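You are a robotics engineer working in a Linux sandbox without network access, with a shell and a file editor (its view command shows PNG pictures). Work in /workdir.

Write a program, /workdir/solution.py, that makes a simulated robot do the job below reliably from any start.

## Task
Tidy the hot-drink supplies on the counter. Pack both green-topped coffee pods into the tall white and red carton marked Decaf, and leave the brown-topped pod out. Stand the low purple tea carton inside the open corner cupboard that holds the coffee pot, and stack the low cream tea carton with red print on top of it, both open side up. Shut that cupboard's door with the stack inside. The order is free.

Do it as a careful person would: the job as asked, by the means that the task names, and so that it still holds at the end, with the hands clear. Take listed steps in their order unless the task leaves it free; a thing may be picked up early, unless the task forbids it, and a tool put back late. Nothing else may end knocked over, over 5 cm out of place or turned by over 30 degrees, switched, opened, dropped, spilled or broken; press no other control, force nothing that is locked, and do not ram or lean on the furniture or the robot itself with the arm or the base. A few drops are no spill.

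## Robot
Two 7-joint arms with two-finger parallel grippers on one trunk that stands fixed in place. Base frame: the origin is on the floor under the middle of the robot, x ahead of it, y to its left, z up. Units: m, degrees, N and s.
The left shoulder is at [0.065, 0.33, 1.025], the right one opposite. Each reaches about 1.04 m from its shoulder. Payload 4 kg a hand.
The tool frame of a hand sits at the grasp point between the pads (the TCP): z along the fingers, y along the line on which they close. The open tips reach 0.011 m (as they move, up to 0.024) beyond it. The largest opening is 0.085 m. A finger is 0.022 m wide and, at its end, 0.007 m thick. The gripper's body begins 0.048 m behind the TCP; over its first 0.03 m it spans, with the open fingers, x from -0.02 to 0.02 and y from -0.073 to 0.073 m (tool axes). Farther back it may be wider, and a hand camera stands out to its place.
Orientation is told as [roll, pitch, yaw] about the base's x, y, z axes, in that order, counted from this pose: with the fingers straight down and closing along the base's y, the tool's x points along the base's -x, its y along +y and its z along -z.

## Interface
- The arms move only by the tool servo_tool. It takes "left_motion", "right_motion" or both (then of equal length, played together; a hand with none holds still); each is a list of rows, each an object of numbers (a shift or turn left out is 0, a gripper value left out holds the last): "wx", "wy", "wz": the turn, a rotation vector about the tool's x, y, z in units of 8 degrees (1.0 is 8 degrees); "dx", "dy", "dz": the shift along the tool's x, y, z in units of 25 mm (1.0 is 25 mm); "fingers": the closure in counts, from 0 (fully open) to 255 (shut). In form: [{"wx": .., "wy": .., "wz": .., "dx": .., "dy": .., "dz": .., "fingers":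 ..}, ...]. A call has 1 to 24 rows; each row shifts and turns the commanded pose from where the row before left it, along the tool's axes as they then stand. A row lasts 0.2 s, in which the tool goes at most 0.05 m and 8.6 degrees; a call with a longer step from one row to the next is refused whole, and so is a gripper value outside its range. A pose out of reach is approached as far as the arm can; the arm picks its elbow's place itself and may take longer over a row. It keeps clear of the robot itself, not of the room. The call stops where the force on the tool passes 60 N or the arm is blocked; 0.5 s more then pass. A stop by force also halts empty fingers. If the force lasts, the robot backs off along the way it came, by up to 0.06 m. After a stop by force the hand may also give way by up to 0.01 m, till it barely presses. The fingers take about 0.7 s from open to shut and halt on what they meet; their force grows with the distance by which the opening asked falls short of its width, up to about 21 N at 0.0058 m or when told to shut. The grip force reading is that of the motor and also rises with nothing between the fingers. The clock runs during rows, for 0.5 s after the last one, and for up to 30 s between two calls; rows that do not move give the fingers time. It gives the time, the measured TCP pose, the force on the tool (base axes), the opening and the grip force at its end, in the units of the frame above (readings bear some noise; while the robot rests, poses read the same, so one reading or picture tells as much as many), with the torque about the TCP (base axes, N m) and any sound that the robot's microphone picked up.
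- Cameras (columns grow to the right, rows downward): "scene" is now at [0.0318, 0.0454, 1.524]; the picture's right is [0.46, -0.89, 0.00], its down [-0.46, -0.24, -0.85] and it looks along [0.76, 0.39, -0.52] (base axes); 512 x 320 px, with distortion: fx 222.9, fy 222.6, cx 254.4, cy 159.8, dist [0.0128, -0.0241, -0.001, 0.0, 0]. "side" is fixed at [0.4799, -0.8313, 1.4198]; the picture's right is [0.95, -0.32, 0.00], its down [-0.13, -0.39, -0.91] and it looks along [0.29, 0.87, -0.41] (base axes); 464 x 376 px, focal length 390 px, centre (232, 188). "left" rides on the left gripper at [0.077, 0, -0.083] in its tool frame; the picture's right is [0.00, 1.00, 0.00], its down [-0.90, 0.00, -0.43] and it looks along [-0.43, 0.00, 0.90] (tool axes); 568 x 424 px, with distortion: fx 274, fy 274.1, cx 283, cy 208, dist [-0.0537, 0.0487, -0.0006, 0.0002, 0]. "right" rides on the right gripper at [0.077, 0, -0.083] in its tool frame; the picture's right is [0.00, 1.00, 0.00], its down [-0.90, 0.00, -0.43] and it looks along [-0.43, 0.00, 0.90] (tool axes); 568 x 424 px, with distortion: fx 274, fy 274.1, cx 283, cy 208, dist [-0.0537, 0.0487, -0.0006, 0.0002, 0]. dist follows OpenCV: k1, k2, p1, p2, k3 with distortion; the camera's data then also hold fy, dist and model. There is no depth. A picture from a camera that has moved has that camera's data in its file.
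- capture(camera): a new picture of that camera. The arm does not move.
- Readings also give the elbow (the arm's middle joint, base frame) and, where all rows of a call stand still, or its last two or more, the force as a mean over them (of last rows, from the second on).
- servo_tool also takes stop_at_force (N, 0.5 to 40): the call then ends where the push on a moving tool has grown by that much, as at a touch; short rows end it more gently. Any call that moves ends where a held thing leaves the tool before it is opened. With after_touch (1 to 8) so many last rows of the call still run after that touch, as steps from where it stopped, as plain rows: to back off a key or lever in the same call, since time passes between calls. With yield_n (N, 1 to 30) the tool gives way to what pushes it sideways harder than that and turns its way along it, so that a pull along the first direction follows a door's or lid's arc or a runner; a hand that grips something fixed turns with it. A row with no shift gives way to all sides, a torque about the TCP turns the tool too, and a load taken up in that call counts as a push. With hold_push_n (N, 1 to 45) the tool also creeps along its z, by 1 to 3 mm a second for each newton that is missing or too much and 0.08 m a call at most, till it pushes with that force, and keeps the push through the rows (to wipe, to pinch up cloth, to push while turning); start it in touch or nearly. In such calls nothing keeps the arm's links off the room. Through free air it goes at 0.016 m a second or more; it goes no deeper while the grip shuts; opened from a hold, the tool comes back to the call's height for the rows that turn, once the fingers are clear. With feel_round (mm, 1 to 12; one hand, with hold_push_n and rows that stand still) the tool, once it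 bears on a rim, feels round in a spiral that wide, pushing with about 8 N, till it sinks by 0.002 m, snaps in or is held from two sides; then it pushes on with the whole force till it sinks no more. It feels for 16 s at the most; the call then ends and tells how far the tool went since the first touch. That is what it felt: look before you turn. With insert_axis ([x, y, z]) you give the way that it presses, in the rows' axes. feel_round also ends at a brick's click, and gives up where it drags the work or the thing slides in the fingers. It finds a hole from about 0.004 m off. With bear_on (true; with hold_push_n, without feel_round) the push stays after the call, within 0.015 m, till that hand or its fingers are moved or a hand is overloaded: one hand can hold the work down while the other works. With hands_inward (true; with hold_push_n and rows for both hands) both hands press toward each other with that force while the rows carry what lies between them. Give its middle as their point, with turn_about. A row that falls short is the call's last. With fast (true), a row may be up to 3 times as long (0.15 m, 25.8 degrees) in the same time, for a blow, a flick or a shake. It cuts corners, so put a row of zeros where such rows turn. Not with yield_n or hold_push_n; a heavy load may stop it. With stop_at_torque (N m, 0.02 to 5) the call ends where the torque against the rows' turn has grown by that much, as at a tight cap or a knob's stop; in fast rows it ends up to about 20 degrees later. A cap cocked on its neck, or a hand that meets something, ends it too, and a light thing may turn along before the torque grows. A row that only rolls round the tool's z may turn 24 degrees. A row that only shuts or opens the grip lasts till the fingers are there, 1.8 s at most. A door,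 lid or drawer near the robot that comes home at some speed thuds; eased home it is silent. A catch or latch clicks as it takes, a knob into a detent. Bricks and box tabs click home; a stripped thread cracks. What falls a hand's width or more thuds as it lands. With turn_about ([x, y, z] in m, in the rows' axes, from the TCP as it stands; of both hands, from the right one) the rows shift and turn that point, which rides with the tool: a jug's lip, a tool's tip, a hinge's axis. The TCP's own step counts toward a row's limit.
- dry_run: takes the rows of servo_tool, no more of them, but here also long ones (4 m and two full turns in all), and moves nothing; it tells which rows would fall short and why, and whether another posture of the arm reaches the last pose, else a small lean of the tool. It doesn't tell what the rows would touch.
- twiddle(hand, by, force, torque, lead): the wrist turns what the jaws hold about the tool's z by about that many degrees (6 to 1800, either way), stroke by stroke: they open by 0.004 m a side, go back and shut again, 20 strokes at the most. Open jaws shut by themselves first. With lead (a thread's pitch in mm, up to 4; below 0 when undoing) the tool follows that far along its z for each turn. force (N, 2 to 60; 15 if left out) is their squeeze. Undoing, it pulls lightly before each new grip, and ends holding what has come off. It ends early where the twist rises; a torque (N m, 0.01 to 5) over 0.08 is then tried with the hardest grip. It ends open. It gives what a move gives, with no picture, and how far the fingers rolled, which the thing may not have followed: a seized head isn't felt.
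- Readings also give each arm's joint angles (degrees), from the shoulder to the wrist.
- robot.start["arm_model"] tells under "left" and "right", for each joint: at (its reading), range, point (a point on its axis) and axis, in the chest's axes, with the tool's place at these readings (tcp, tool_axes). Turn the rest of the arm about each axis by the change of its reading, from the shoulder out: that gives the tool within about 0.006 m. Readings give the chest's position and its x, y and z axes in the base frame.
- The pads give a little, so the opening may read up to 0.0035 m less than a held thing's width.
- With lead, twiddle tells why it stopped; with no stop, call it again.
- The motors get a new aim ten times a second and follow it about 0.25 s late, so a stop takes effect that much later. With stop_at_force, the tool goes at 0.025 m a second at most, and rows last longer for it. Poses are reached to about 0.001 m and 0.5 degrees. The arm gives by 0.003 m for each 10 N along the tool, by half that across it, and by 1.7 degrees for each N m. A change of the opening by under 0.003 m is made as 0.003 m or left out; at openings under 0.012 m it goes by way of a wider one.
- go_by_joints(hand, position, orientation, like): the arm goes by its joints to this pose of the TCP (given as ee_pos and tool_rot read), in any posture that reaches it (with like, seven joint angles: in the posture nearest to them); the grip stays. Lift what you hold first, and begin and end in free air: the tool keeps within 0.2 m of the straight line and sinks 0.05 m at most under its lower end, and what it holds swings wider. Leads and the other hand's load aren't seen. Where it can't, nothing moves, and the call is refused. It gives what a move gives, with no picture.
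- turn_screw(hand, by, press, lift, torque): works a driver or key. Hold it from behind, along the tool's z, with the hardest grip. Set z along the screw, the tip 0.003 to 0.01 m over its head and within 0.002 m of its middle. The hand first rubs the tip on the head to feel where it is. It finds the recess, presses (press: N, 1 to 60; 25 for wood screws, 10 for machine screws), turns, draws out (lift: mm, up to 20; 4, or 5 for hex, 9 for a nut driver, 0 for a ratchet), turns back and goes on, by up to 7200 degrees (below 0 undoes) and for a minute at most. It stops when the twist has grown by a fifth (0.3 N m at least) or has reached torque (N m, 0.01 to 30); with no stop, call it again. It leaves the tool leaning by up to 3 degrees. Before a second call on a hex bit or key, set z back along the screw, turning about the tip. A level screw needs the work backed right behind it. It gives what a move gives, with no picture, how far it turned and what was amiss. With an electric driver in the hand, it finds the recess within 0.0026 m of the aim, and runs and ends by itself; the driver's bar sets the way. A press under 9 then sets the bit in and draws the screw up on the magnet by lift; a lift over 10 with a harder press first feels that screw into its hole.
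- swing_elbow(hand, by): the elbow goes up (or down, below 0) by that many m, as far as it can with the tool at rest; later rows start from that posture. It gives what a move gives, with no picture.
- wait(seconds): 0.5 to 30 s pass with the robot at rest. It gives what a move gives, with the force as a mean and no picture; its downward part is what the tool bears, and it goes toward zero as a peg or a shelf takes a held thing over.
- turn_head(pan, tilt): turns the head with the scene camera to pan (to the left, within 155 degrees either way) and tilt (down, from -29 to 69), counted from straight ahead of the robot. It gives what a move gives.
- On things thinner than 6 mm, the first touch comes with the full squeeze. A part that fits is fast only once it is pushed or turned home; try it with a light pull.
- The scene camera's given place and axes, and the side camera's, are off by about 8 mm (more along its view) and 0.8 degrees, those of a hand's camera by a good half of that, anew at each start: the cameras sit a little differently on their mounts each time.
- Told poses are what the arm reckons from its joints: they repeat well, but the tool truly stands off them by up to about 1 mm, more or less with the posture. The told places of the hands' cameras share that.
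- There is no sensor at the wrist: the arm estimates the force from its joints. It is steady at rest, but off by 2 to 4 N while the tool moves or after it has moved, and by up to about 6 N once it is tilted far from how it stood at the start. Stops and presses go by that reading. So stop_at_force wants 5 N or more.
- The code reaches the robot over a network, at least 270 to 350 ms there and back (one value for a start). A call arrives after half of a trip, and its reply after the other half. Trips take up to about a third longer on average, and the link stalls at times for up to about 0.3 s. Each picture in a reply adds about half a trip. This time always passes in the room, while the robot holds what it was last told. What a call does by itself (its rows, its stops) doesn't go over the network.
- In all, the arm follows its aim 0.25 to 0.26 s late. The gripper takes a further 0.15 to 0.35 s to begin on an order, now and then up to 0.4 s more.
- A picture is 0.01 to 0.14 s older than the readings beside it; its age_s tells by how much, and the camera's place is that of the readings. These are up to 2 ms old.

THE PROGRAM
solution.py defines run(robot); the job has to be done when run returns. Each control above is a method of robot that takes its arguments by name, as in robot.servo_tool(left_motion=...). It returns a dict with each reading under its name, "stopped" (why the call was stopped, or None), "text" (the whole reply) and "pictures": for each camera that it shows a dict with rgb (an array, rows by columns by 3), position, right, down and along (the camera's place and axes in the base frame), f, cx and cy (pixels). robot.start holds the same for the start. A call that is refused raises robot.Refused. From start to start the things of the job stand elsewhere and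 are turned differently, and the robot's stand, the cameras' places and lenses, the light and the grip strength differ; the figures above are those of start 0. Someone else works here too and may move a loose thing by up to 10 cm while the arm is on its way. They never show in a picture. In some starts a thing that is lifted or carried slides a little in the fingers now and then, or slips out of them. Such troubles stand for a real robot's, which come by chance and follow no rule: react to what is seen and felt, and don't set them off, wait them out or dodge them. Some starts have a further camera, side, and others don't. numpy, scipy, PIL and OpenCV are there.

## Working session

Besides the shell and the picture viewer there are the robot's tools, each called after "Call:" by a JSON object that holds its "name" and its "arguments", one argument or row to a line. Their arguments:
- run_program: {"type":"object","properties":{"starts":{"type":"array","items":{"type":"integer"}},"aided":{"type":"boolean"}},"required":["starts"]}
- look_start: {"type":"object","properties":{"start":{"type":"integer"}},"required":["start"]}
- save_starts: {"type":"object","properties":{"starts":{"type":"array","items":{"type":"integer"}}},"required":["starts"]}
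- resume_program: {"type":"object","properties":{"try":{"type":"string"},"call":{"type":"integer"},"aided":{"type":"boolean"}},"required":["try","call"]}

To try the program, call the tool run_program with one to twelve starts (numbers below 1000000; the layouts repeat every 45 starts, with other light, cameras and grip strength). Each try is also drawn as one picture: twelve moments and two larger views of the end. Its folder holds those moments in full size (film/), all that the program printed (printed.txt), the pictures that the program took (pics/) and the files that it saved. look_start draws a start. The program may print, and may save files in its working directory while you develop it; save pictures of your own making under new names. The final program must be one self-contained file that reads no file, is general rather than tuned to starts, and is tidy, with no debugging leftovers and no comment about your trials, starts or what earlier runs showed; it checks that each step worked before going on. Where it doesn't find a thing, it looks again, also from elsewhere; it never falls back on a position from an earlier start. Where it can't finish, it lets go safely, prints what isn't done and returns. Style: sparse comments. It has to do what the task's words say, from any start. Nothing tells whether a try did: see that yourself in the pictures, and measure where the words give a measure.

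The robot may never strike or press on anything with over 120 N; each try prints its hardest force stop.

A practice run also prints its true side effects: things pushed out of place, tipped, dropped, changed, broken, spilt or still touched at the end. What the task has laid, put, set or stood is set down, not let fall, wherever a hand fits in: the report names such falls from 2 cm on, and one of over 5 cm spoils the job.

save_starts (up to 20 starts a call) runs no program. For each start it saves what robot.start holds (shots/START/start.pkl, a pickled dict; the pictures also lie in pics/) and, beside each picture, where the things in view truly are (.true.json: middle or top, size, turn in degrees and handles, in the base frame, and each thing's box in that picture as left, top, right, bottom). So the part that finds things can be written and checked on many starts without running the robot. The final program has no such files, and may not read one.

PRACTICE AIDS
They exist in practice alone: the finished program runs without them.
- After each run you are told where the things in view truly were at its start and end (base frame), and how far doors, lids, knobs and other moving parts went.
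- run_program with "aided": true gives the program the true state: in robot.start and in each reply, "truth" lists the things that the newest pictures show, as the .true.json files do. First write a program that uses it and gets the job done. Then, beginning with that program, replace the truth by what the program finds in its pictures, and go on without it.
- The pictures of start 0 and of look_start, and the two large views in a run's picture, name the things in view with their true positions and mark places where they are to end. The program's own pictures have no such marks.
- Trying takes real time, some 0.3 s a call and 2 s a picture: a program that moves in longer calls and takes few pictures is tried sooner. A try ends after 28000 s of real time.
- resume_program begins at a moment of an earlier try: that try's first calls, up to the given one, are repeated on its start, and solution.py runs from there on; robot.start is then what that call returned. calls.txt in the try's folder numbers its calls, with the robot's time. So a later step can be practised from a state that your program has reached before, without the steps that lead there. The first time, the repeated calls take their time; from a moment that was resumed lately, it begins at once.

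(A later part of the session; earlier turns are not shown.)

```bash
cd /workdir; ls; wc -l src/*.py; cat src/a_geom.py
```

```text
base0.py
cam0.py
dev0.py
ex1.py
ex2.py
ex3.py
feas.py
kin.py
mont.py
off.py
off6.npy
pics
runs
shots
solution.py
src
start0
t1.py
t2.py
t3.py
t4.py
t5.py
t6.py
tr.py
v
  167 src/a_geom.py
  188 src/b_arm.py
  126 src/c1_view.py
  168 src/c2_fit.py
   61 src/d_body.py
  710 total
"""Packs the decaf pods, stacks the tea cartons in the corner cupboard and shuts its door."""
import itertools
from functools import cached_property

import cv2
import numpy as np
from scipy import ndimage
from scipy.optimize import least_squares
from scipy.spatial.transform import Rotation

HANDS = ("left", "right")
UP = np.array([0.0, 0.0, 1.0])
FINGERS_DOWN = np.diag([-1.0, 1.0, -1.0])
FULL_OPENING = 0.085

COUNTER_Z = 0.89
SHELF_Z = 0.91
TEA_SIZE = np.array([0.14, 0.066, 0.078])
DECAF_SIZE = np.array([0.078, 0.078, 0.15])
POD_SIZE = np.array([0.049, 0.049, 0.04])
LID_RADIUS = 0.0232
GRANITE_TINT = np.array([1.1, 1.0, 0.78])

# The cupboard's frame: origin under the middle of its sill, x into it, y to the left.
OPENING_Y = (-0.175, 0.17)
OPENING_TOP = 1.29
HINGE = (-0.016, 0.188)
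DOOR_WIDTH = 0.376
DOOR_FACES = (-0.003, 0.017)
DOOR_Z = (0.897, 1.304)
DOOR_OPEN = np.radians(95)
# The worktop's frame: origin at the right end of the diagonal edge, x toward the tiled wall.
WORKTOP = (-0.37, -0.146, -np.pi / 4)
WORKTOP_OUTLINE = np.array([(0, -0.733), (0, 0), (-0.28, 0.28), (-0.95, 0.28), (-0.95, 0.87), (0.02, 0.87),
                            (0.02, 0.5), (0.315, 0.2), (0.597, 0.2), (0.597, -0.733)])


class Failed(Exception):
    """A step did not work out."""


def heading(angle):
    return np.array([np.cos(angle), np.sin(angle), 0.0])


def bearing(vector):
    return np.arctan2(vector[1], vector[0])


def wrap(angle, period=2 * np.pi):
    return (angle + period / 2) % period - period / 2


def turn(rotvec):
    return Rotation.from_rotvec(rotvec).as_matrix()


def rotvec_of(matrix):
    return Rotation.from_matrix(matrix).as_rotvec()


def aim(yaw, pitch, roll=0.0):
    """Tool axes for fingers that point along yaw and pitch below level, with the camera on top."""
    z = heading(yaw) * np.cos(pitch) - UP * np.sin(pitch)
    y = heading(yaw - np.pi / 2)
    return np.column_stack([np.cross(y, z), y, z]) @ turn(UP * roll)


class Pose:
    def __init__(self, p, R):
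        self.p, self.R = np.asarray(p, float), np.asarray(R, float)

    @staticmethod
    def flat(x, y, yaw, z=0.0):
        return Pose((x, y, z), turn(UP * yaw))

    @property
    def yaw(self):
        return bearing(self.R[:, 0])

    def __call__(self, points):
        return np.asarray(points, float) @ self.R.T + self.p

    def __mul__(self, other):
        return Pose(self(other.p), self.R @ other.R)

    def inv(self):
        return Pose(-self.p @ self.R, self.R.T)

    def shifted(self, by):
        return Pose(self.p + by, self.R)

    def gap(self, other):
        return np.linalg.norm(other.p - self.p), np.linalg.norm(rotvec_of(self.R.T @ other.R))

    def steps_to(self, other, shift, angle):
        distance, twist = self.gap(other)
        n = max(1, int(np.ceil(max(distance / shift, twist / angle))))
        w = rotvec_of(self.R.T @ other.R)
        return [Pose(self.p + (other.p - self.p) * k / n, self.R @ turn(w * k / n)) for k in range(1, n + 1)]


def block(frame, xs, ys, zs, rounding=0.0):
    """An upright obstacle as a row: centre, yaw, half sizes, radius of its upright edges."""
    low, high = np.transpose([xs, ys, zs])
    return np.r_[frame((low + high) / 2), frame.yaw, (high - low) / 2 - [rounding, rounding, 0], rounding]


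def post(centre, radius, half_height):
    return np.r_[centre, 0, 0, 0, half_height, radius]


def clearance(blocks, centres, radii):
    """The least gap between each set of balls (..., n, 3) and the blocks."""
    x, y, z = np.moveaxis(np.asarray(centres, np.float32), -1, 0)
    least = np.full(x.shape, 9, np.float32)
    for cx, cy, cz, yaw, hx, hy, hz, rounding in np.asarray(blocks, np.float32):
        c, s = np.cos(yaw), np.sin(yaw)
        u = abs((x - cx) * c + (y - cy) * s) - hx
        v = abs((y - cy) * c - (x - cx) * s) - hy
        flat = np.hypot(np.maximum(u, 0), np.maximum(v, 0)) + np.minimum(np.maximum(u, v), 0) - rounding
        w = abs(z - cz) - hz
        np.minimum(least, np.hypot(np.maximum(flat, 0), np.maximum(w, 0)) + np.minimum(np.maximum(flat, w), 0), out=least)
    return (least - radii).min(-1)


class Room:
    """The fitted furniture, placed by where the cupboard is seen to be."""

    def __init__(self, cupboard, door_angle=DOOR_OPEN):
        self.cupboard = cupboard
        self.worktop = cupboard * Pose.flat(*WORKTOP)
        self.door_angle = door_angle

    def door(self, angle=None):
        """The door's frame: x from the hinge to the free edge, y toward its inner face."""
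        return self.cupboard * Pose.flat(*HINGE, -np.pi / 2 - (self.door_angle if angle is None else angle))

    def door_blocks(self, angle=None):
        door = self.door(angle)
        return [block(door, (0, DOOR_WIDTH), DOOR_FACES, DOOR_Z),
                block(door, (0.322, 0.358), (-0.04, 0), (0.98, 1.02))]

    def blocks(self):
        c, w = self.cupboard, self.worktop
        return [block(c, (0, 0.45), (-0.2, 0.2), (0.8, SHELF_Z)),
                block(c, (0, 0.45), (OPENING_Y[1], 0.3), (0.8, 1.35)),
                block(c, (0, 0.45), (-0.225, OPENING_Y[0]), (0.8, 1.35)),
                block(c, (0.19, 0.45), (-0.02, 0.2), (0.8, 1.12)),
                block(c, (-0.022, 0.45), (-0.225, 0.3), (OPENING_TOP, 2.2)),
                block(c, (-0.06, 0), (-0.24, -0.14), (1.33, 1.37)),
                block(w, (0.315, 0.7), (0.195, 0.23), (0.8, 1.35)),
                block(w, (0.595, 0.9), (-2, 0.6), (0.5, 2.2)),
                block(w, (0.29, 0.7), (-0.36, 0.2), (1.295, 2.2)),
                block(w, (0.03, 0.7), (-1.5, -0.76), (0.5, 0.93)),
                block(w, (0.1, 0.7), (-1.5, -0.75), (1.59, 2.2)),
                block(w, (-0.7, -0.1), (0.32, 0.9), (1.31, 1.72)),
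                block(w, (-0.265, -0.225), (0.27, 0.33), (1.36, 1.66)),
                block(w, (-1.0, 0.03), (0.465, 0.9), (1.295, 2.2))]

    def inset(self, points):
        """How far each point lies within the worktop's outline."""
        outline = np.float32(WORKTOP_OUTLINE)
        local = self.worktop.inv()(points).reshape(-1, 3)
        return np.array([cv2.pointPolygonTest(outline, (float(x), float(y)), True) for x, y, _ in local])
```

```bash
cd /workdir; cat src/b_arm.py
```

```text
def hand_balls(opening):
    """The wrist, gripper and hand camera as balls (x, y, z, radius) in the tool's frame."""
    tip = 0.011 + 0.013 * np.sqrt(max(0.0, 1 - opening / FULL_OPENING))
    balls = [(0, 0, z, 0.041) for z in (-0.26, -0.22, -0.18, -0.14, -0.11)]
    balls += [(0.082, 0, -0.096, 0.033), (-0.043, 0, -0.118, 0.024), (0, 0, -0.074, 0.026)]
    for side in (-1, 1):
        y = side * opening / 2
        balls += [(0.06, side * 0.024, -0.157, 0.03), (0, side * 0.044, -0.076, 0.026),
                  (0, y + side * 0.012, tip - 0.06, 0.02), (0, y + side * 0.006, tip - 0.036, 0.013)]
        balls += [(x, y + side * 0.0035, z, 0.0055) for x in (-0.007, 0.007) for z in (tip - 0.004, tip - 0.017)]
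    return np.array(balls)


class Arm:
    """Kinematics of one arm; every method takes a batch of postures."""

    def __init__(self, start, hand):
        model = start["arm_model"][hand]
        chest = Pose(start["chest position"], np.transpose(start["chest axes"]))
        self.at, self.limits = np.radians(model["at"]), np.radians(model["range"]).T
        self.points = chest(model["point"])
        self.axes = model["axis"] @ chest.R.T
        self.axes /= np.linalg.norm(self.axes, axis=1, keepdims=True)
        self.skews = np.array([np.cross(np.eye(3), axis) for axis in self.axes])
        self.tool = chest * Pose(model["tcp"], Rotation.from_matrix(np.transpose(model["tool_axes"])).as_matrix())
        self.shoulder = np.r_[self.points[0, :2], self.points[1, 2]]
        self.random = np.random.default_rng(0)

    def forward(self, q):
        change = np.atleast_2d(q) - self.at
        n = len(change)
        sin, versin = np.sin(change)[..., None, None], 1 - np.cos(change)[..., None, None]
        R, t = np.tile(np.eye(3), (n, 1, 1)), np.zeros((n, 3))
        points, axes = np.empty((2, n, 7, 3))
        for i, K in enumerate(self.skews):
            points[:, i], axes[:, i] = R @ self.points[i] + t, R @ self.axes[i]
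            R = R @ (np.eye(3) + sin[:, i] * K + versin[:, i] * (K @ K))
            t = points[:, i] - R @ self.points[i]
        return R @ self.tool.p + t, R @ self.tool.R, points, axes

    def pose(self, q):
        p, R, _, _ = self.forward(q)
        return Pose(p[0], R[0])

    def converge(self, q, error, rows, iterations):
        """Damped least-norm steps on the chosen rows of the tool's shift and turn."""
        q = np.array(q, float, ndmin=2)
        weight = np.array([1, 1, 1, 0.3, 0.3, 0.3])[rows]
        for k in range(iterations + 1):
            p, R, points, axes = self.forward(q)
            e = error(p, R)[:, rows] * weight
            if k == iterations:
                return q, np.linalg.norm(e, axis=1)
            Jt = np.concatenate([np.cross(axes, p[:, None] - points), axes], 2)[..., rows] * weight
            step = (Jt @ np.linalg.solve(Jt.transpose(0, 2, 1) @ Jt + 2e-4 * np.eye(len(rows)), e[..., None]))[..., 0]
            step *= 0.45 / np.maximum(0.45, abs(step).max(1, keepdims=True))
            q = np.clip(q + step, self.limits[0] + 0.04, self.limits[1] - 0.04)

    def solve(self, p, R, q, iterations):
        def error(at, axes):
            return np.c_[p - at, rotvec_of(R @ axes.transpose(0, 2, 1))]
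        return self.converge(q, error, list(range(6)), iterations)

    def level(self, q, up, z):
        """The nearest postures that keep the tool's vector up upright, with the tool at height z."""
        def error(at, axes):
            return np.c_[(z - at[:, 2])[:, None] * UP, np.cross(axes @ up, UP)]
        return self.converge(q, error, [2, 3, 4], 6)

    def postures(self, poses, near, count):
        """Postures that reach the poses, with the index of the pose that each reaches."""
        index = np.repeat(np.arange(len(poses)), count)
        p, R = np.array([pose.p for pose in poses])[index], np.array([pose.R for pose in poses])[index]
        out = p - 0.3 * R[:, :, 2] - self.shoulder
        seeds = self.random.normal([0, 0.3, 0, 1.5, 0, 0.5, 0], [0.7, 0.4, 0.8, 0.3, 1.3, 0.8, 1.0], (len(p), 7))
        seeds[:, 0] += np.arctan2(out[:, 1], out[:, 0]) * np.sign(self.axes[0, 2])
        seeds[::count] = near
        within = np.linalg.norm(out, axis=1) < 0.76
        if not within.any():
            return seeds[:0], index[:0]
        q, error = self.solve(p[within], R[within], np.clip(seeds[within], *self.limits), 22)
        return q[error < 3e-4], index[within][error < 3e-4]

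    def link_balls(self, points):
        upper = points[:, None, 1] + np.linspace(0.3, 1, 5)[:, None] * (points[:, None, 3] - points[:, None, 1])
        fore = points[:, None, 3] + np.linspace(0.2, 1, 5)[:, None] * (points[:, None, 5] - points[:, None, 3])
        return np.concatenate([upper, fore], 1), np.array([0.06, 0.055, 0.06, 0.065, 0.072, 0.06, 0.05, 0.045, 0.05, 0.056])

    def balls(self, q, opening):
        p, R, points, _ = self.forward(q)
        centres, radii = self.link_balls(points)
        hand = hand_balls(opening)
        return np.r_[np.c_[centres[0], radii], np.c_[Pose(p[0], R[0])(hand[:, :3]), hand[:, 3]]]

    def blocks(self, q):
        """This arm as an obstacle for the other one."""
        p, R, points, _ = self.forward(q)
        centres, radii = self.link_balls(points)
        hand = Pose(p[0], R[0])([(0, 0, -0.23), (0.025, 0, -0.16), (0.035, 0, -0.09), (0, 0, -0.03)])
        return [post(c, r, r) for c, r in zip([*centres[0], *hand], [*radii, 0.05, 0.08, 0.085, 0.065])]

    def strain(self, q):
        """Grows near joint limits and singular postures."""
        slack = np.minimum(q - self.limits[0], self.limits[1] - q)
        return ((np.maximum(0, 1 - slack / 0.3) ** 2).sum(1) + 0.6 * np.maximum(0, 1 - abs(q[:, 5]) / 0.4)
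                + np.maximum(0, 1 - q[:, 3] / 0.5))


class Space:
    """The room that one arm has: obstacles, the hand's shape and what it holds."""

    def __init__(self, arm, furniture, loose, opening, load=()):
        self.arm, self.furniture, self.loose = arm, furniture, loose
        self.hand = hand_balls(opening)
        self.tool = np.array([*self.hand, *load])

    def room(self, q):
        """The least gap of each posture, less what the furniture and the arm's links want besides."""
        p, R, points, _ = self.arm.forward(q)
        links, link_radii = self.arm.link_balls(points)
        tool = p[:, None] + self.tool[:, :3] @ R.transpose(0, 2, 1)
        centres, radii = np.concatenate([links, tool], 1), np.r_[link_radii + 0.008, self.tool[:, 3]]
        own = len(link_radii) + len(self.hand)
        column = post(self.arm.shoulder - 0.14 * UP, 0.06, 0.2)
        folded = np.linalg.norm(tool[:, 2:8, None] - links[:, None, :4], axis=-1).min((1, 2)) - 0.11
        return np.min([clearance(self.furniture, centres, radii) - 0.008, clearance(self.loose, centres, radii),
                       (centres[:, :own, 2] - radii[:own]).min(1) - COUNTER_Z + 0.004, folded,
                       clearance([column], centres[:, 7:], radii[7:])], 0)

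    def track(self, q, legs):
        """Follows straight legs (a list of poses for each posture); gives the ends, least room and strain."""
        least, strain = self.room(q), self.arm.strain(q)
        for goals in zip(*legs):
            p0, R0, _, _ = self.arm.forward(q)
            shift = np.array([goal.p for goal in goals]) - p0
            w = rotvec_of(R0.transpose(0, 2, 1) @ np.array([goal.R for goal in goals]))
            n = int(np.ceil(max(np.linalg.norm(shift, axis=1).max() / 0.02, np.linalg.norm(w, axis=1).max() / 0.1, 1)))
            for k in range(1, n + 1):
                q, error = self.arm.solve(p0 + shift * k / n, R0 @ turn(w * k / n), q, 3)
                least = np.minimum(least, np.where(error < 1e-3, self.room(q), -1))
                strain = np.maximum(strain, self.arm.strain(q))
        return q, least, strain

    def route(self, q0, q1, margin, up=None, over=None):
        """Postures from q0 to q1. With up, the load stays upright, and over(points) tells where it may go."""
        arm, n = self.arm, 41
        ends = self.room([q0, q1])
        z0, z1 = arm.forward([q0, q1])[0][:, 2]
        s = np.linspace(0, 1, n)
        for count, spread, bends in ((1, 0, 1), (40, 0.25, 1), (80, 0.6, 1), (150, 0.6, 2), (300, 1.0, 2)):
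            knots = np.linspace(0, 1, bends + 2)
            tents = np.array([np.interp(s, knots, row) for row in np.eye(bends + 2)[1:-1]])
            detour = arm.random.normal(0, spread, (count, bends, 7)) * arm.random.uniform(0.3, 1, (count, 1, 1))
            paths = np.clip(q0 + s[:, None] * (q1 - q0) + tents.T @ detour, arm.limits[0] + 0.04, arm.limits[1] - 0.04)
            good = np.ones(count, bool)
            if up is not None:
                rise = arm.random.uniform(0, 0.2 * spread, (count, 1)) * np.minimum(1, 5 * np.minimum(s, 1 - s))
                paths, error = arm.level(paths.reshape(-1, 7), up, (z0 + s * (z1 - z0) + rise).ravel())
                paths, good = paths.reshape(count, n, 7), error.reshape(count, n).max(1) < 0.006
            paths[:, 0], paths[:, -1] = q0, q1
            steps = abs(np.diff(paths, axis=1)).max(2)
            tcp = arm.forward(paths.reshape(-1, 7))[0].reshape(count, n, 3)
            travel = np.linalg.norm(np.diff(tcp, axis=1), axis=2).cumsum(1)
            gone = np.c_[np.zeros(count), travel]
            wanted = np.minimum(margin, np.minimum(ends[0] + 0.15 * gone, ends[1] + 0.15 * (gone[:, -1:] - gone)) - 0.003)
            good &= (steps.max(1) < 0.3) & (self.room(paths.reshape(-1, 7)).reshape(count, n) >= wanted).all(1)
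            for k in np.argsort(steps.sum(1) + 3 * travel[:, -1]):
                if good[k] and (over is None or over(tcp[k])):
                    return self.corners(paths[k])
        return None

    def corners(self, path):
        """Drops the postures that lie on the straight way between their neighbours."""
        kept, i = [], 0
        tcp = self.arm.forward(path)[0]
        while i < len(path) - 1:
            for j in range(len(path) - 1, i, -1):
                chord = path[j] - path[i]
                share = np.clip((path[i:j + 1] - path[i]) @ chord / (chord @ chord + 1e-12), 0, 1)
                straight = path[i] + share[:, None] * chord
                if abs(straight - path[i:j + 1]).max() < 0.05 and \
                        abs(self.arm.forward(straight)[0] - tcp[i:j + 1]).max() < 0.007:
                    break
            kept.append(path[j])
            i = j
        return kept
```

```bash
cd /workdir; cat src/c1_view.py src/c2_fit.py src/d_body.py
```

```text
def blur(image, sigma):
    return cv2.GaussianBlur(image, (0, 0), sigma)


class Grid:
    """A level raster over a frame: rows along its x, columns along its y."""

    def __init__(self, frame, xs, ys, cell):
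        self.frame, self.cell, self.low = frame, cell, np.array([xs[0], ys[0]])
        self.shape = (int((xs[1] - xs[0]) / cell), int((ys[1] - ys[0]) / cell))

    def points(self, z, cells=None):
        cells = np.moveaxis(np.indices(self.shape), 0, -1) if cells is None else np.asarray(cells)
        return self.frame(np.concatenate([self.low + cells * self.cell, np.full((*cells.shape[:-1], 1), z)], -1))

    def fill(self, corners):
        cells = (self.frame.inv()(corners)[:, :2] - self.low) / self.cell
        return cv2.fillPoly(np.zeros(self.shape, np.uint8), [np.int32(np.round(cells[:, ::-1] * 16))], 1, shift=4) > 0


class View:
    """One picture with its camera; mount is the camera's estimated shift and turn on its bracket."""

    def __init__(self, camera, picture, mount, balls):
        self.camera, self.mount = camera, mount
        self.rgb = np.float32(picture["rgb"])
        axes = np.column_stack([picture["right"], picture["down"], picture["along"]])
        self.told = Pose(picture["position"], Rotation.from_matrix(axes).as_matrix())
        self.focal = np.array([picture["f"], picture.get("fy", picture["f"])])
        self.centre = np.array([picture["cx"], picture["cy"]])
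        self.dist = np.array(picture.get("dist", np.zeros(5)), float)
        self.clear = self.unhidden(balls)

    @property
    def pose(self):
        return self.told * Pose(self.mount[:3], turn(self.mount[3:]))

    def project(self, points):
        local = self.pose.inv()(points)
        depth = np.maximum(local[..., 2], 1e-3)
        x, y = local[..., 0] / depth, local[..., 1] / depth
        r = np.minimum(x * x + y * y, 2.2)
        k1, k2, p1, p2, k3 = self.dist
        gain = 1 + r * (k1 + r * (k2 + r * k3))
        bent = np.stack([x * gain + p2 * (r + 2 * x * x) + 2 * p1 * x * y,
                         y * gain + p1 * (r + 2 * y * y) + 2 * p2 * x * y], -1)
        return np.where(local[..., 2:] > 1e-3, np.clip(bent * self.focal + self.centre, -1e4, 1e4), -1e4)

    def sights(self, pixels):
        """Lines of sight in the camera's own axes."""
        K = np.array([[self.focal[0], 0, self.centre[0]], [0, self.focal[1], self.centre[1]], [0, 0, 1]])
        flat = cv2.undistortPointsIter(np.float64(pixels).reshape(-1, 1, 2), K, self.dist, None, None, (3, 20, 1e-8))
        return np.c_[flat[:, 0], np.ones(len(flat))]

    def onto(self, pixels, z):
        pose = self.pose
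        rays = self.sights(pixels) @ pose.R.T
        return pose.p + rays * (z - pose.p[2]) / np.minimum(rays[:, 2:], -1e-3)

    def unhidden(self, balls):
        """The pixels that the robot itself does not cover."""
        rows, columns = self.rgb.shape[:2]
        rays = self.sights(np.moveaxis(np.mgrid[2:rows:4, 2:columns:4][::-1], 0, -1))
        rays /= np.linalg.norm(rays, axis=1, keepdims=True)
        centres = self.pose.inv()(balls[:, :3])
        beyond = (centres ** 2).sum(1) - balls[:, 3] ** 2
        hit = (rays @ centres[beyond > 0].T > np.sqrt(beyond[beyond > 0])).any(1)
        hidden = cv2.resize(np.float32(hit.reshape(len(range(2, rows, 4)), -1)), (columns, rows)) > 0.3
        if self.camera in HANDS:
            grey = blur(self.rgb.mean(2), 1.5)
            dark = cv2.morphologyEx(np.uint8(grey < 0.42 * np.percentile(grey, 75)), cv2.MORPH_OPEN, np.ones((9, 9)))
            near = cv2.dilate(np.uint8(hidden), np.ones((41, 41)))
            hidden |= cv2.dilate(dark & near, np.ones((7, 7))) > 0
        clear = np.zeros((rows, columns), np.float32)
        clear[2:-2, 2:-2] = ~hidden[2:-2, 2:-2]
        return clear

    @staticmethod
    def at(image, pixels):
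        pixels = np.float32(pixels)
        return cv2.remap(image, pixels.reshape(-1, *pixels.shape[-2:]), None, cv2.INTER_LINEAR).reshape(
            pixels.shape[:-1] + image.shape[2:])

    def sees(self, points):
        return self.at(self.clear, self.project(points)) > 0.5

    def plan(self, grid, z):
        """The picture as it would lie on the level z, and where it shows that level."""
        pixels = self.project(grid.points(z))
        return self.at(self.rgb, pixels), self.at(self.clear, pixels) > 0.9

    @cached_property
    def colours(self):
        """Masks of the colours that tell the things apart, after taking out the camera's cast."""
        soft = blur(self.rgb, 0.7)
        r, g, b = np.moveaxis(soft, 2, 0)
        stone = (self.clear > 0) & (r > b) & (r < 1.35 * g) & (r < 1.9 * b) & (g > 60) & (r < 245)
        gain = np.median(soft[stone] / g[stone][:, None], 0) if stone.sum() > 3000 else GRANITE_TINT
        r, g, b = np.moveaxis(soft * np.clip(GRANITE_TINT / gain, 0.85, 1.2), 2, 0) + 4
        masks = dict(green=(g > 1.2 * r + 2) & (g > 1.04 * b) & (g < 3.2 * b) & (g > 30),
                     brown=(r > 1.55 * g) & (g > 1.2 * b) & (r < 3.2 * g) & (r > 55),
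                     purple=(b > 1.3 * g) & (r > 1.1 * g) & (b > 0.95 * r))
        return {name: np.float32(mask) * self.clear for name, mask in masks.items()}

    @cached_property
    def edges(self):
        """Fields of doubled edge direction, from sharp to blurred; speckle averages out in them."""
        soft = blur(np.sqrt(self.rgb + 4), 0.8)
        gx, gy = (cv2.Sobel(soft, cv2.CV_32F, *order, scale=1 / 8) for order in ((1, 0), (0, 1)))
        xx, yy, xy = (gx * gx).sum(2), (gy * gy).sum(2), (gx * gy).sum(2)
        scale = self.clear / (cv2.dilate(xx + yy, np.ones((5, 5))) + 0.12)
        field = np.dstack([(xx - yy) * scale, 2 * xy * scale])
        return {sigma: blur(field, sigma) * max(1, 0.8 * sigma) for sigma in (0.6, 1.5, 3, 6)}


def speckle(image, shown, sigma):
    """Strength of spots, as against plain faces and straight edges."""
    grey = blur(np.log(image.mean(2) + 12), 0.7)
    inner = np.float32(cv2.erode(np.uint8(shown), np.ones((5, 5))))
    gx, gy = (cv2.Sobel(grey, cv2.CV_32F, *order, scale=1 / 8) * inner for order in ((1, 0), (0, 1)))
    size = np.hypot(gx, gy) + 0.03
    weight = blur(inner, sigma) + 1e-3
    xx, yy, xy = (blur(a * b / size ** 2, sigma) / weight for a, b in ((gx, gx), (gy, gy), (gx, gy)))
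    return np.sqrt(np.maximum(0, xx + yy - np.hypot(xx - yy, 2 * xy))), inner > 0


class Wire:
    """Straight edges as rows of points. An edge given with its two faces' normals shows only when they let it."""

    def __init__(self, edges, spacing):
        rows = []
        for a, b, *faces in edges:
            a, b = np.array(a, float), np.array(b, float)
            n = max(1, round(np.linalg.norm(b - a) / spacing))
            first, second, crease = faces or (UP, -UP, True)
            rows += [np.r_[a + (b - a) * (k + 0.5) / n, (b - a) / n, first, second, crease] for k in range(n)]
        self.points, self.steps, self.first, self.second, crease = np.split(np.array(rows), [3, 6, 9, 12], 1)
        self.crease = crease[:, 0] > 0

    def facing(self, eye):
        first, second = (((eye - self.points) * normal).sum(1) > 0 for normal in (self.first, self.second))
        return np.where(self.crease, first | second, first != second)

    def match(self, views, pose, moves, sigma):
        """How well the edges lie on the pictures' edges after each move, and how much of them is in sight."""
        R, p = pose.R @ turn(moves[:, 3:]), pose(moves[:, :3])
        total, length, share = np.zeros(len(moves)), 0.0, 0.0
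        for view in views:
            facing = self.facing(pose.inv()(view.pose.p))
            shown = facing & view.sees(pose(self.points))
            if shown.sum() < 4:
                continue
            points = self.points[shown]
            along = view.project(pose(points + self.steps[shown])) - view.project(pose(points))
            angle, weight = 2 * np.arctan2(along[:, 1], along[:, 0]), np.minimum(np.hypot(*along.T), 8)
            field = view.at(view.edges[sigma], view.project(p[:, None] + points @ R.transpose(0, 2, 1)))
            total -= field[..., 0] @ (weight * np.cos(angle)) + field[..., 1] @ (weight * np.sin(angle))
            length += weight.sum()
            share += shown.sum() / facing.sum()
        return total / (length + 40), share

    def score(self, views, pose):
        return self.match(views, pose, np.zeros((1, 6)), 0.6)[0][0]

    def fit(self, views, pose, freedom, sigmas=(3, 1.5, 0.6), count=120):
        """Searches round the pose along the rows of freedom (shift and turn, in its own axes)."""
        random, freedom = np.random.default_rng(0), np.array(freedom, float)
        spread = np.eye(len(freedom))
        for sigma in np.repeat(sigmas, 3):
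            tries = random.normal(size=(count, len(freedom))) @ spread.T
            tries[0] = 0
            best = tries[np.argsort(-self.match(views, pose, tries @ freedom, sigma)[0])[:max(6, count // 12)]]
            centre = np.average(best, 0, 0.7 ** np.arange(len(best)))
            spread = np.linalg.cholesky((best - centre).T @ (best - centre) / len(best) + 0.2 * spread @ spread.T)
            move = centre @ freedom
            pose = pose * Pose(move[:3], turn(move[3:]))
        return pose, self.score(views, pose)


def sliding(pose, shift, angle):
    """The freedom of a thing that stays on its support."""
    rows = np.diag([shift, shift, 0, 0, 0, angle])[[0, 1, 5]]
    return np.c_[rows[:, :3] @ pose.R, rows[:, 3:] @ pose.R]


def carton_wire(size, rim):
    """An open carton whose walls lean inward above a shoulder."""
    corners = np.array([(1, 1, 0), (-1, 1, 0), (-1, -1, 0), (1, -1, 0)]) / 2
    rings = [corners * size * scale + UP * size[2] * z for scale, z in ((0.985, -0.5), (0.975, 0.17), ((*rim, 1), 0.5))]
    normals = [np.cross(np.roll(low, -1, 0) - low, high - low) for low, high in zip(rings, rings[1:])]
    edges = []
    for k in range(4):
        after = (k + 1) % 4
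        edges += [(rings[0][k], rings[0][after], -UP, normals[0][k], True),
                  (rings[1][k], rings[1][after], normals[0][k], normals[1][k], False),
                  (rings[2][k], rings[2][after], normals[1][k], UP, True)]
        edges += [(rings[i][k], rings[i + 1][k], normals[i][k], normals[i][k - 1], True) for i in (0, 1)]
    return Wire(edges, 0.007)


def room_wire():
    worktop, door = Pose.flat(*WORKTOP), Room(Pose.flat(0, 0, 0)).door()
    right, left = OPENING_Y
    edges = [((-0.003, y, SHELF_Z), (-0.003, y, OPENING_TOP)) for y in (left, right, right - 0.018, right - 0.025)]
    edges += [((-0.002, right, z), (-0.002, left, z)) for z in (COUNTER_Z, SHELF_Z, OPENING_TOP)]
    outline = np.c_[WORKTOP_OUTLINE, np.full(len(WORKTOP_OUTLINE), COUNTER_Z)]
    edges += [worktop(outline[[i, j]]) for i, j in ((0, 1), (1, 2), (-1, 0), (-3, -2))]
    edges += [worktop([(0.62, y, 0.988) for y in (-0.73, 0.18)]), worktop([(0.305, y, 1.314) for y in (-0.34, 0.17)]),
              door([(x, DOOR_FACES[1], DOOR_Z[0]) for x in (0, DOOR_WIDTH)])]
    return Wire(edges, 0.025)


def guess_cupboard(views):
    """Matches the worktop's outline to where the pictures show granite, then the furniture's edges to theirs."""
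    grid = Grid(Pose.flat(0, 0, 0), (-0.5, 1.5), (-1.3, 1.3), 0.004)
    best, looks = np.zeros((2, *grid.shape), np.float32)
    for view in views:
        strength, shown = speckle(*view.plan(grid, COUNTER_Z), 4)
        if shown.sum() > 500:
            best = np.maximum(best, shown * strength / np.percentile(strength[shown], 92))
            looks += shown
    evidence = np.clip((best - 0.72) * 5, -1, 1) * (looks > 0)
    evidence = cv2.resize(evidence, None, fx=0.5, fy=0.5, interpolation=cv2.INTER_AREA)
    coarse = Grid(grid.frame, (-0.5, 1.5), (-1.3, 1.3), 0.008)
    stencil = Grid(grid.frame, (-1.2, 1.2), (-1.2, 1.2), 0.008)
    padded = cv2.copyMakeBorder(evidence, *[stencil.shape[0] // 2] * 4, cv2.BORDER_CONSTANT)
    outline = np.c_[WORKTOP_OUTLINE, np.zeros(len(WORKTOP_OUTLINE))]
    beside = np.array([(0.55, -0.733, 0), *outline[:4], (-0.95, -1.0, 0), (0.55, -1.0, 0)])
    shelf = np.array([*outline[6:8], (0.6, 0.45, 0), (0.3, 0.8, 0)])
    found = []
    for yaw in np.radians(np.arange(-120, 121, 1.5)):
        frame = Pose.flat(0, 0, yaw)
        top = stencil.fill(frame(outline))
        bare = stencil.fill(frame(beside)) | stencil.fill(frame(shelf))
        near_top, near_bare = (cv2.dilate(np.uint8(mask), np.ones((31, 31))) > 0 for mask in (top, bare))
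        weights = np.float32(top * np.where(near_bare, 1, 0.2) - 1.0 * (bare & near_top & ~top))
        scores = cv2.matchTemplate(padded, weights, cv2.TM_CCORR)[:coarse.shape[0], :coarse.shape[1]]
        places = coarse.points(0)
        stand = -places @ frame.R
        scores[(stand[..., 0] > -0.15) | (stand[..., 1] > 0.1)] = -np.inf
        cell = np.unravel_index(scores.argmax(), scores.shape)
        found.append((scores[cell], *places[cell][:2], yaw))
    return Pose.flat(*max(found)[1:]) * Pose.flat(*WORKTOP).inv()


def fit_cupboard(views, cupboard, reach):
    wire = room_wire()
    fits = [wire.fit(views, cupboard, sliding(cupboard, reach * part, 2 * reach * part), sigmas, 300)
            for part, sigmas in ((1, (6, 3, 1.5, 0.6)), (1, (3, 1.5, 0.6)), (0.4, (1.5, 0.6)))]
    return max(fits, key=lambda fit: fit[1])


class Calibration:
    """Finds how the cameras sit on their mounts, from granite specks that several pictures share."""

    def __init__(self):
        self.mounts, self.seen, self.pairs = {}, [], []

    def mount(self, camera):
        return self.mounts.setdefault(camera, np.zeros(6))

    def add(self, view, room):
        grid = Grid(room.worktop, (-0.3, 0.6), (-0.73, 0.5), 0.0018)
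        image, shown = view.plan(grid, COUNTER_Z)
        shown &= grid.fill(room.worktop(np.c_[WORKTOP_OUTLINE, np.zeros(len(WORKTOP_OUTLINE))]))
        keys, traits = cv2.SIFT_create(1500).detectAndCompute(np.uint8(image.mean(2)), np.uint8(shown))
        if len(keys) < 30:
            return
        spots = grid.points(COUNTER_Z, [key.pt[::-1] for key in keys])
        sights = view.sights(view.project(spots))
        for other, other_spots, other_sights, other_traits in self.seen:
            pairs = np.array([(a.queryIdx, a.trainIdx) for a, b in cv2.BFMatcher().knnMatch(traits, other_traits, k=2)
                              if a.distance < 0.75 * b.distance], int).reshape(-1, 2)
            pairs = pairs[np.linalg.norm(spots[pairs[:, 0]] - other_spots[pairs[:, 1]], axis=1) < 0.04]
            if len(pairs) >= 12:
                pairs = pairs[::len(pairs) // 50 + 1]
                self.pairs.append(((view, sights[pairs[:, 0]]), (other, other_sights[pairs[:, 1]])))
        self.seen.append((view, spots, sights, traits))

    def solve(self):
        def misses(values):
            for mount, part in zip(self.mounts.values(), values.reshape(-1, 6)):
                mount[:] = part
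            poses = {view: view.pose for view, *_ in self.seen}
            out = [values / np.tile(np.repeat([0.006, 0.012], 3), len(self.mounts))]
            for pair in self.pairs:
                rays = [(poses[view].p, sights @ poses[view].R.T) for view, sights in pair]
                first, second = (eye + ray * (COUNTER_Z - eye[2]) / ray[:, 2:] for eye, ray in rays)
                out.append((first - second)[:, :2].ravel() / 0.0012)
            return np.concatenate(out)
        start = np.concatenate(list(self.mounts.values()))
        misses(least_squares(misses, start, loss="soft_l1", x_scale=0.01, max_nfev=25).x)


class Body:
    """The robot's controls, with the latest readings."""

    def __init__(self, robot):
        self.robot = robot
        self.readings = dict(robot.start)
        self.arms = {hand: Arm(robot.start, hand) for hand in HANDS}

    def call(self, control, **arguments):
        reply = getattr(self.robot, control)(**arguments)
        self.readings.update(reply)
        return reply

    def pose(self, hand):
        turned = Rotation.from_euler("xyz", self.readings[hand + "_tool_rot"], degrees=True)
        return Pose(self.readings[hand + "_ee_pos"], turned.as_matrix() @ FINGERS_DOWN)

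    def posture(self, hand):
        return np.radians(self.readings[hand + "_joint angles"])

    def opening(self, hand):
        return self.readings[hand + "_opening"]

    def force(self, hand):
        return np.array(self.readings[hand + "_force"])

    def follow(self, hand, poses, **options):
        """One row to each pose; tells why the arm was stopped, if it was."""
        rows, last = [], self.pose(hand)
        for pose in poses:
            step = last.inv() * pose
            values = np.r_[step.p / 0.025, np.degrees(rotvec_of(step.R)) / 8]
            rows.append(dict(zip(("dx", "dy", "dz", "wx", "wy", "wz"), map(float, values))))
            last = pose
        for first in range(0, len(rows), 24):
            stopped = self.call("servo_tool", **{hand + "_motion": rows[first:first + 24]}, **options)["stopped"]
            if stopped:
                return stopped
        return None

    def glide(self, hand, goal, step=0.015, **options):
        return self.follow(hand, self.pose(hand).steps_to(goal, step, 0.08), **options)

    def swing(self, hand, q, splits=3):
        """Goes straight in joint space, in halves where the whole way is refused."""
        pose = self.arms[hand].pose(q)
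        angles = Rotation.from_matrix(pose.R @ FINGERS_DOWN).as_euler("xyz", degrees=True)
        try:
            return self.call("go_by_joints", hand=hand, position=pose.p.tolist(), orientation=angles.tolist(),
                             like=np.degrees(q).tolist())["stopped"]
        except self.robot.Refused as refusal:
            if not splits:
                return str(refusal)
            return self.swing(hand, (self.posture(hand) + q) / 2, splits - 1) or self.swing(hand, q, splits - 1)

    def set_jaws(self, hand, opening):
        counts = np.interp(opening, (0, FULL_OPENING), (255, 0))
        self.call("servo_tool", **{hand + "_motion": [{"fingers": int(round(counts))}]})
        return self.opening(hand)
```

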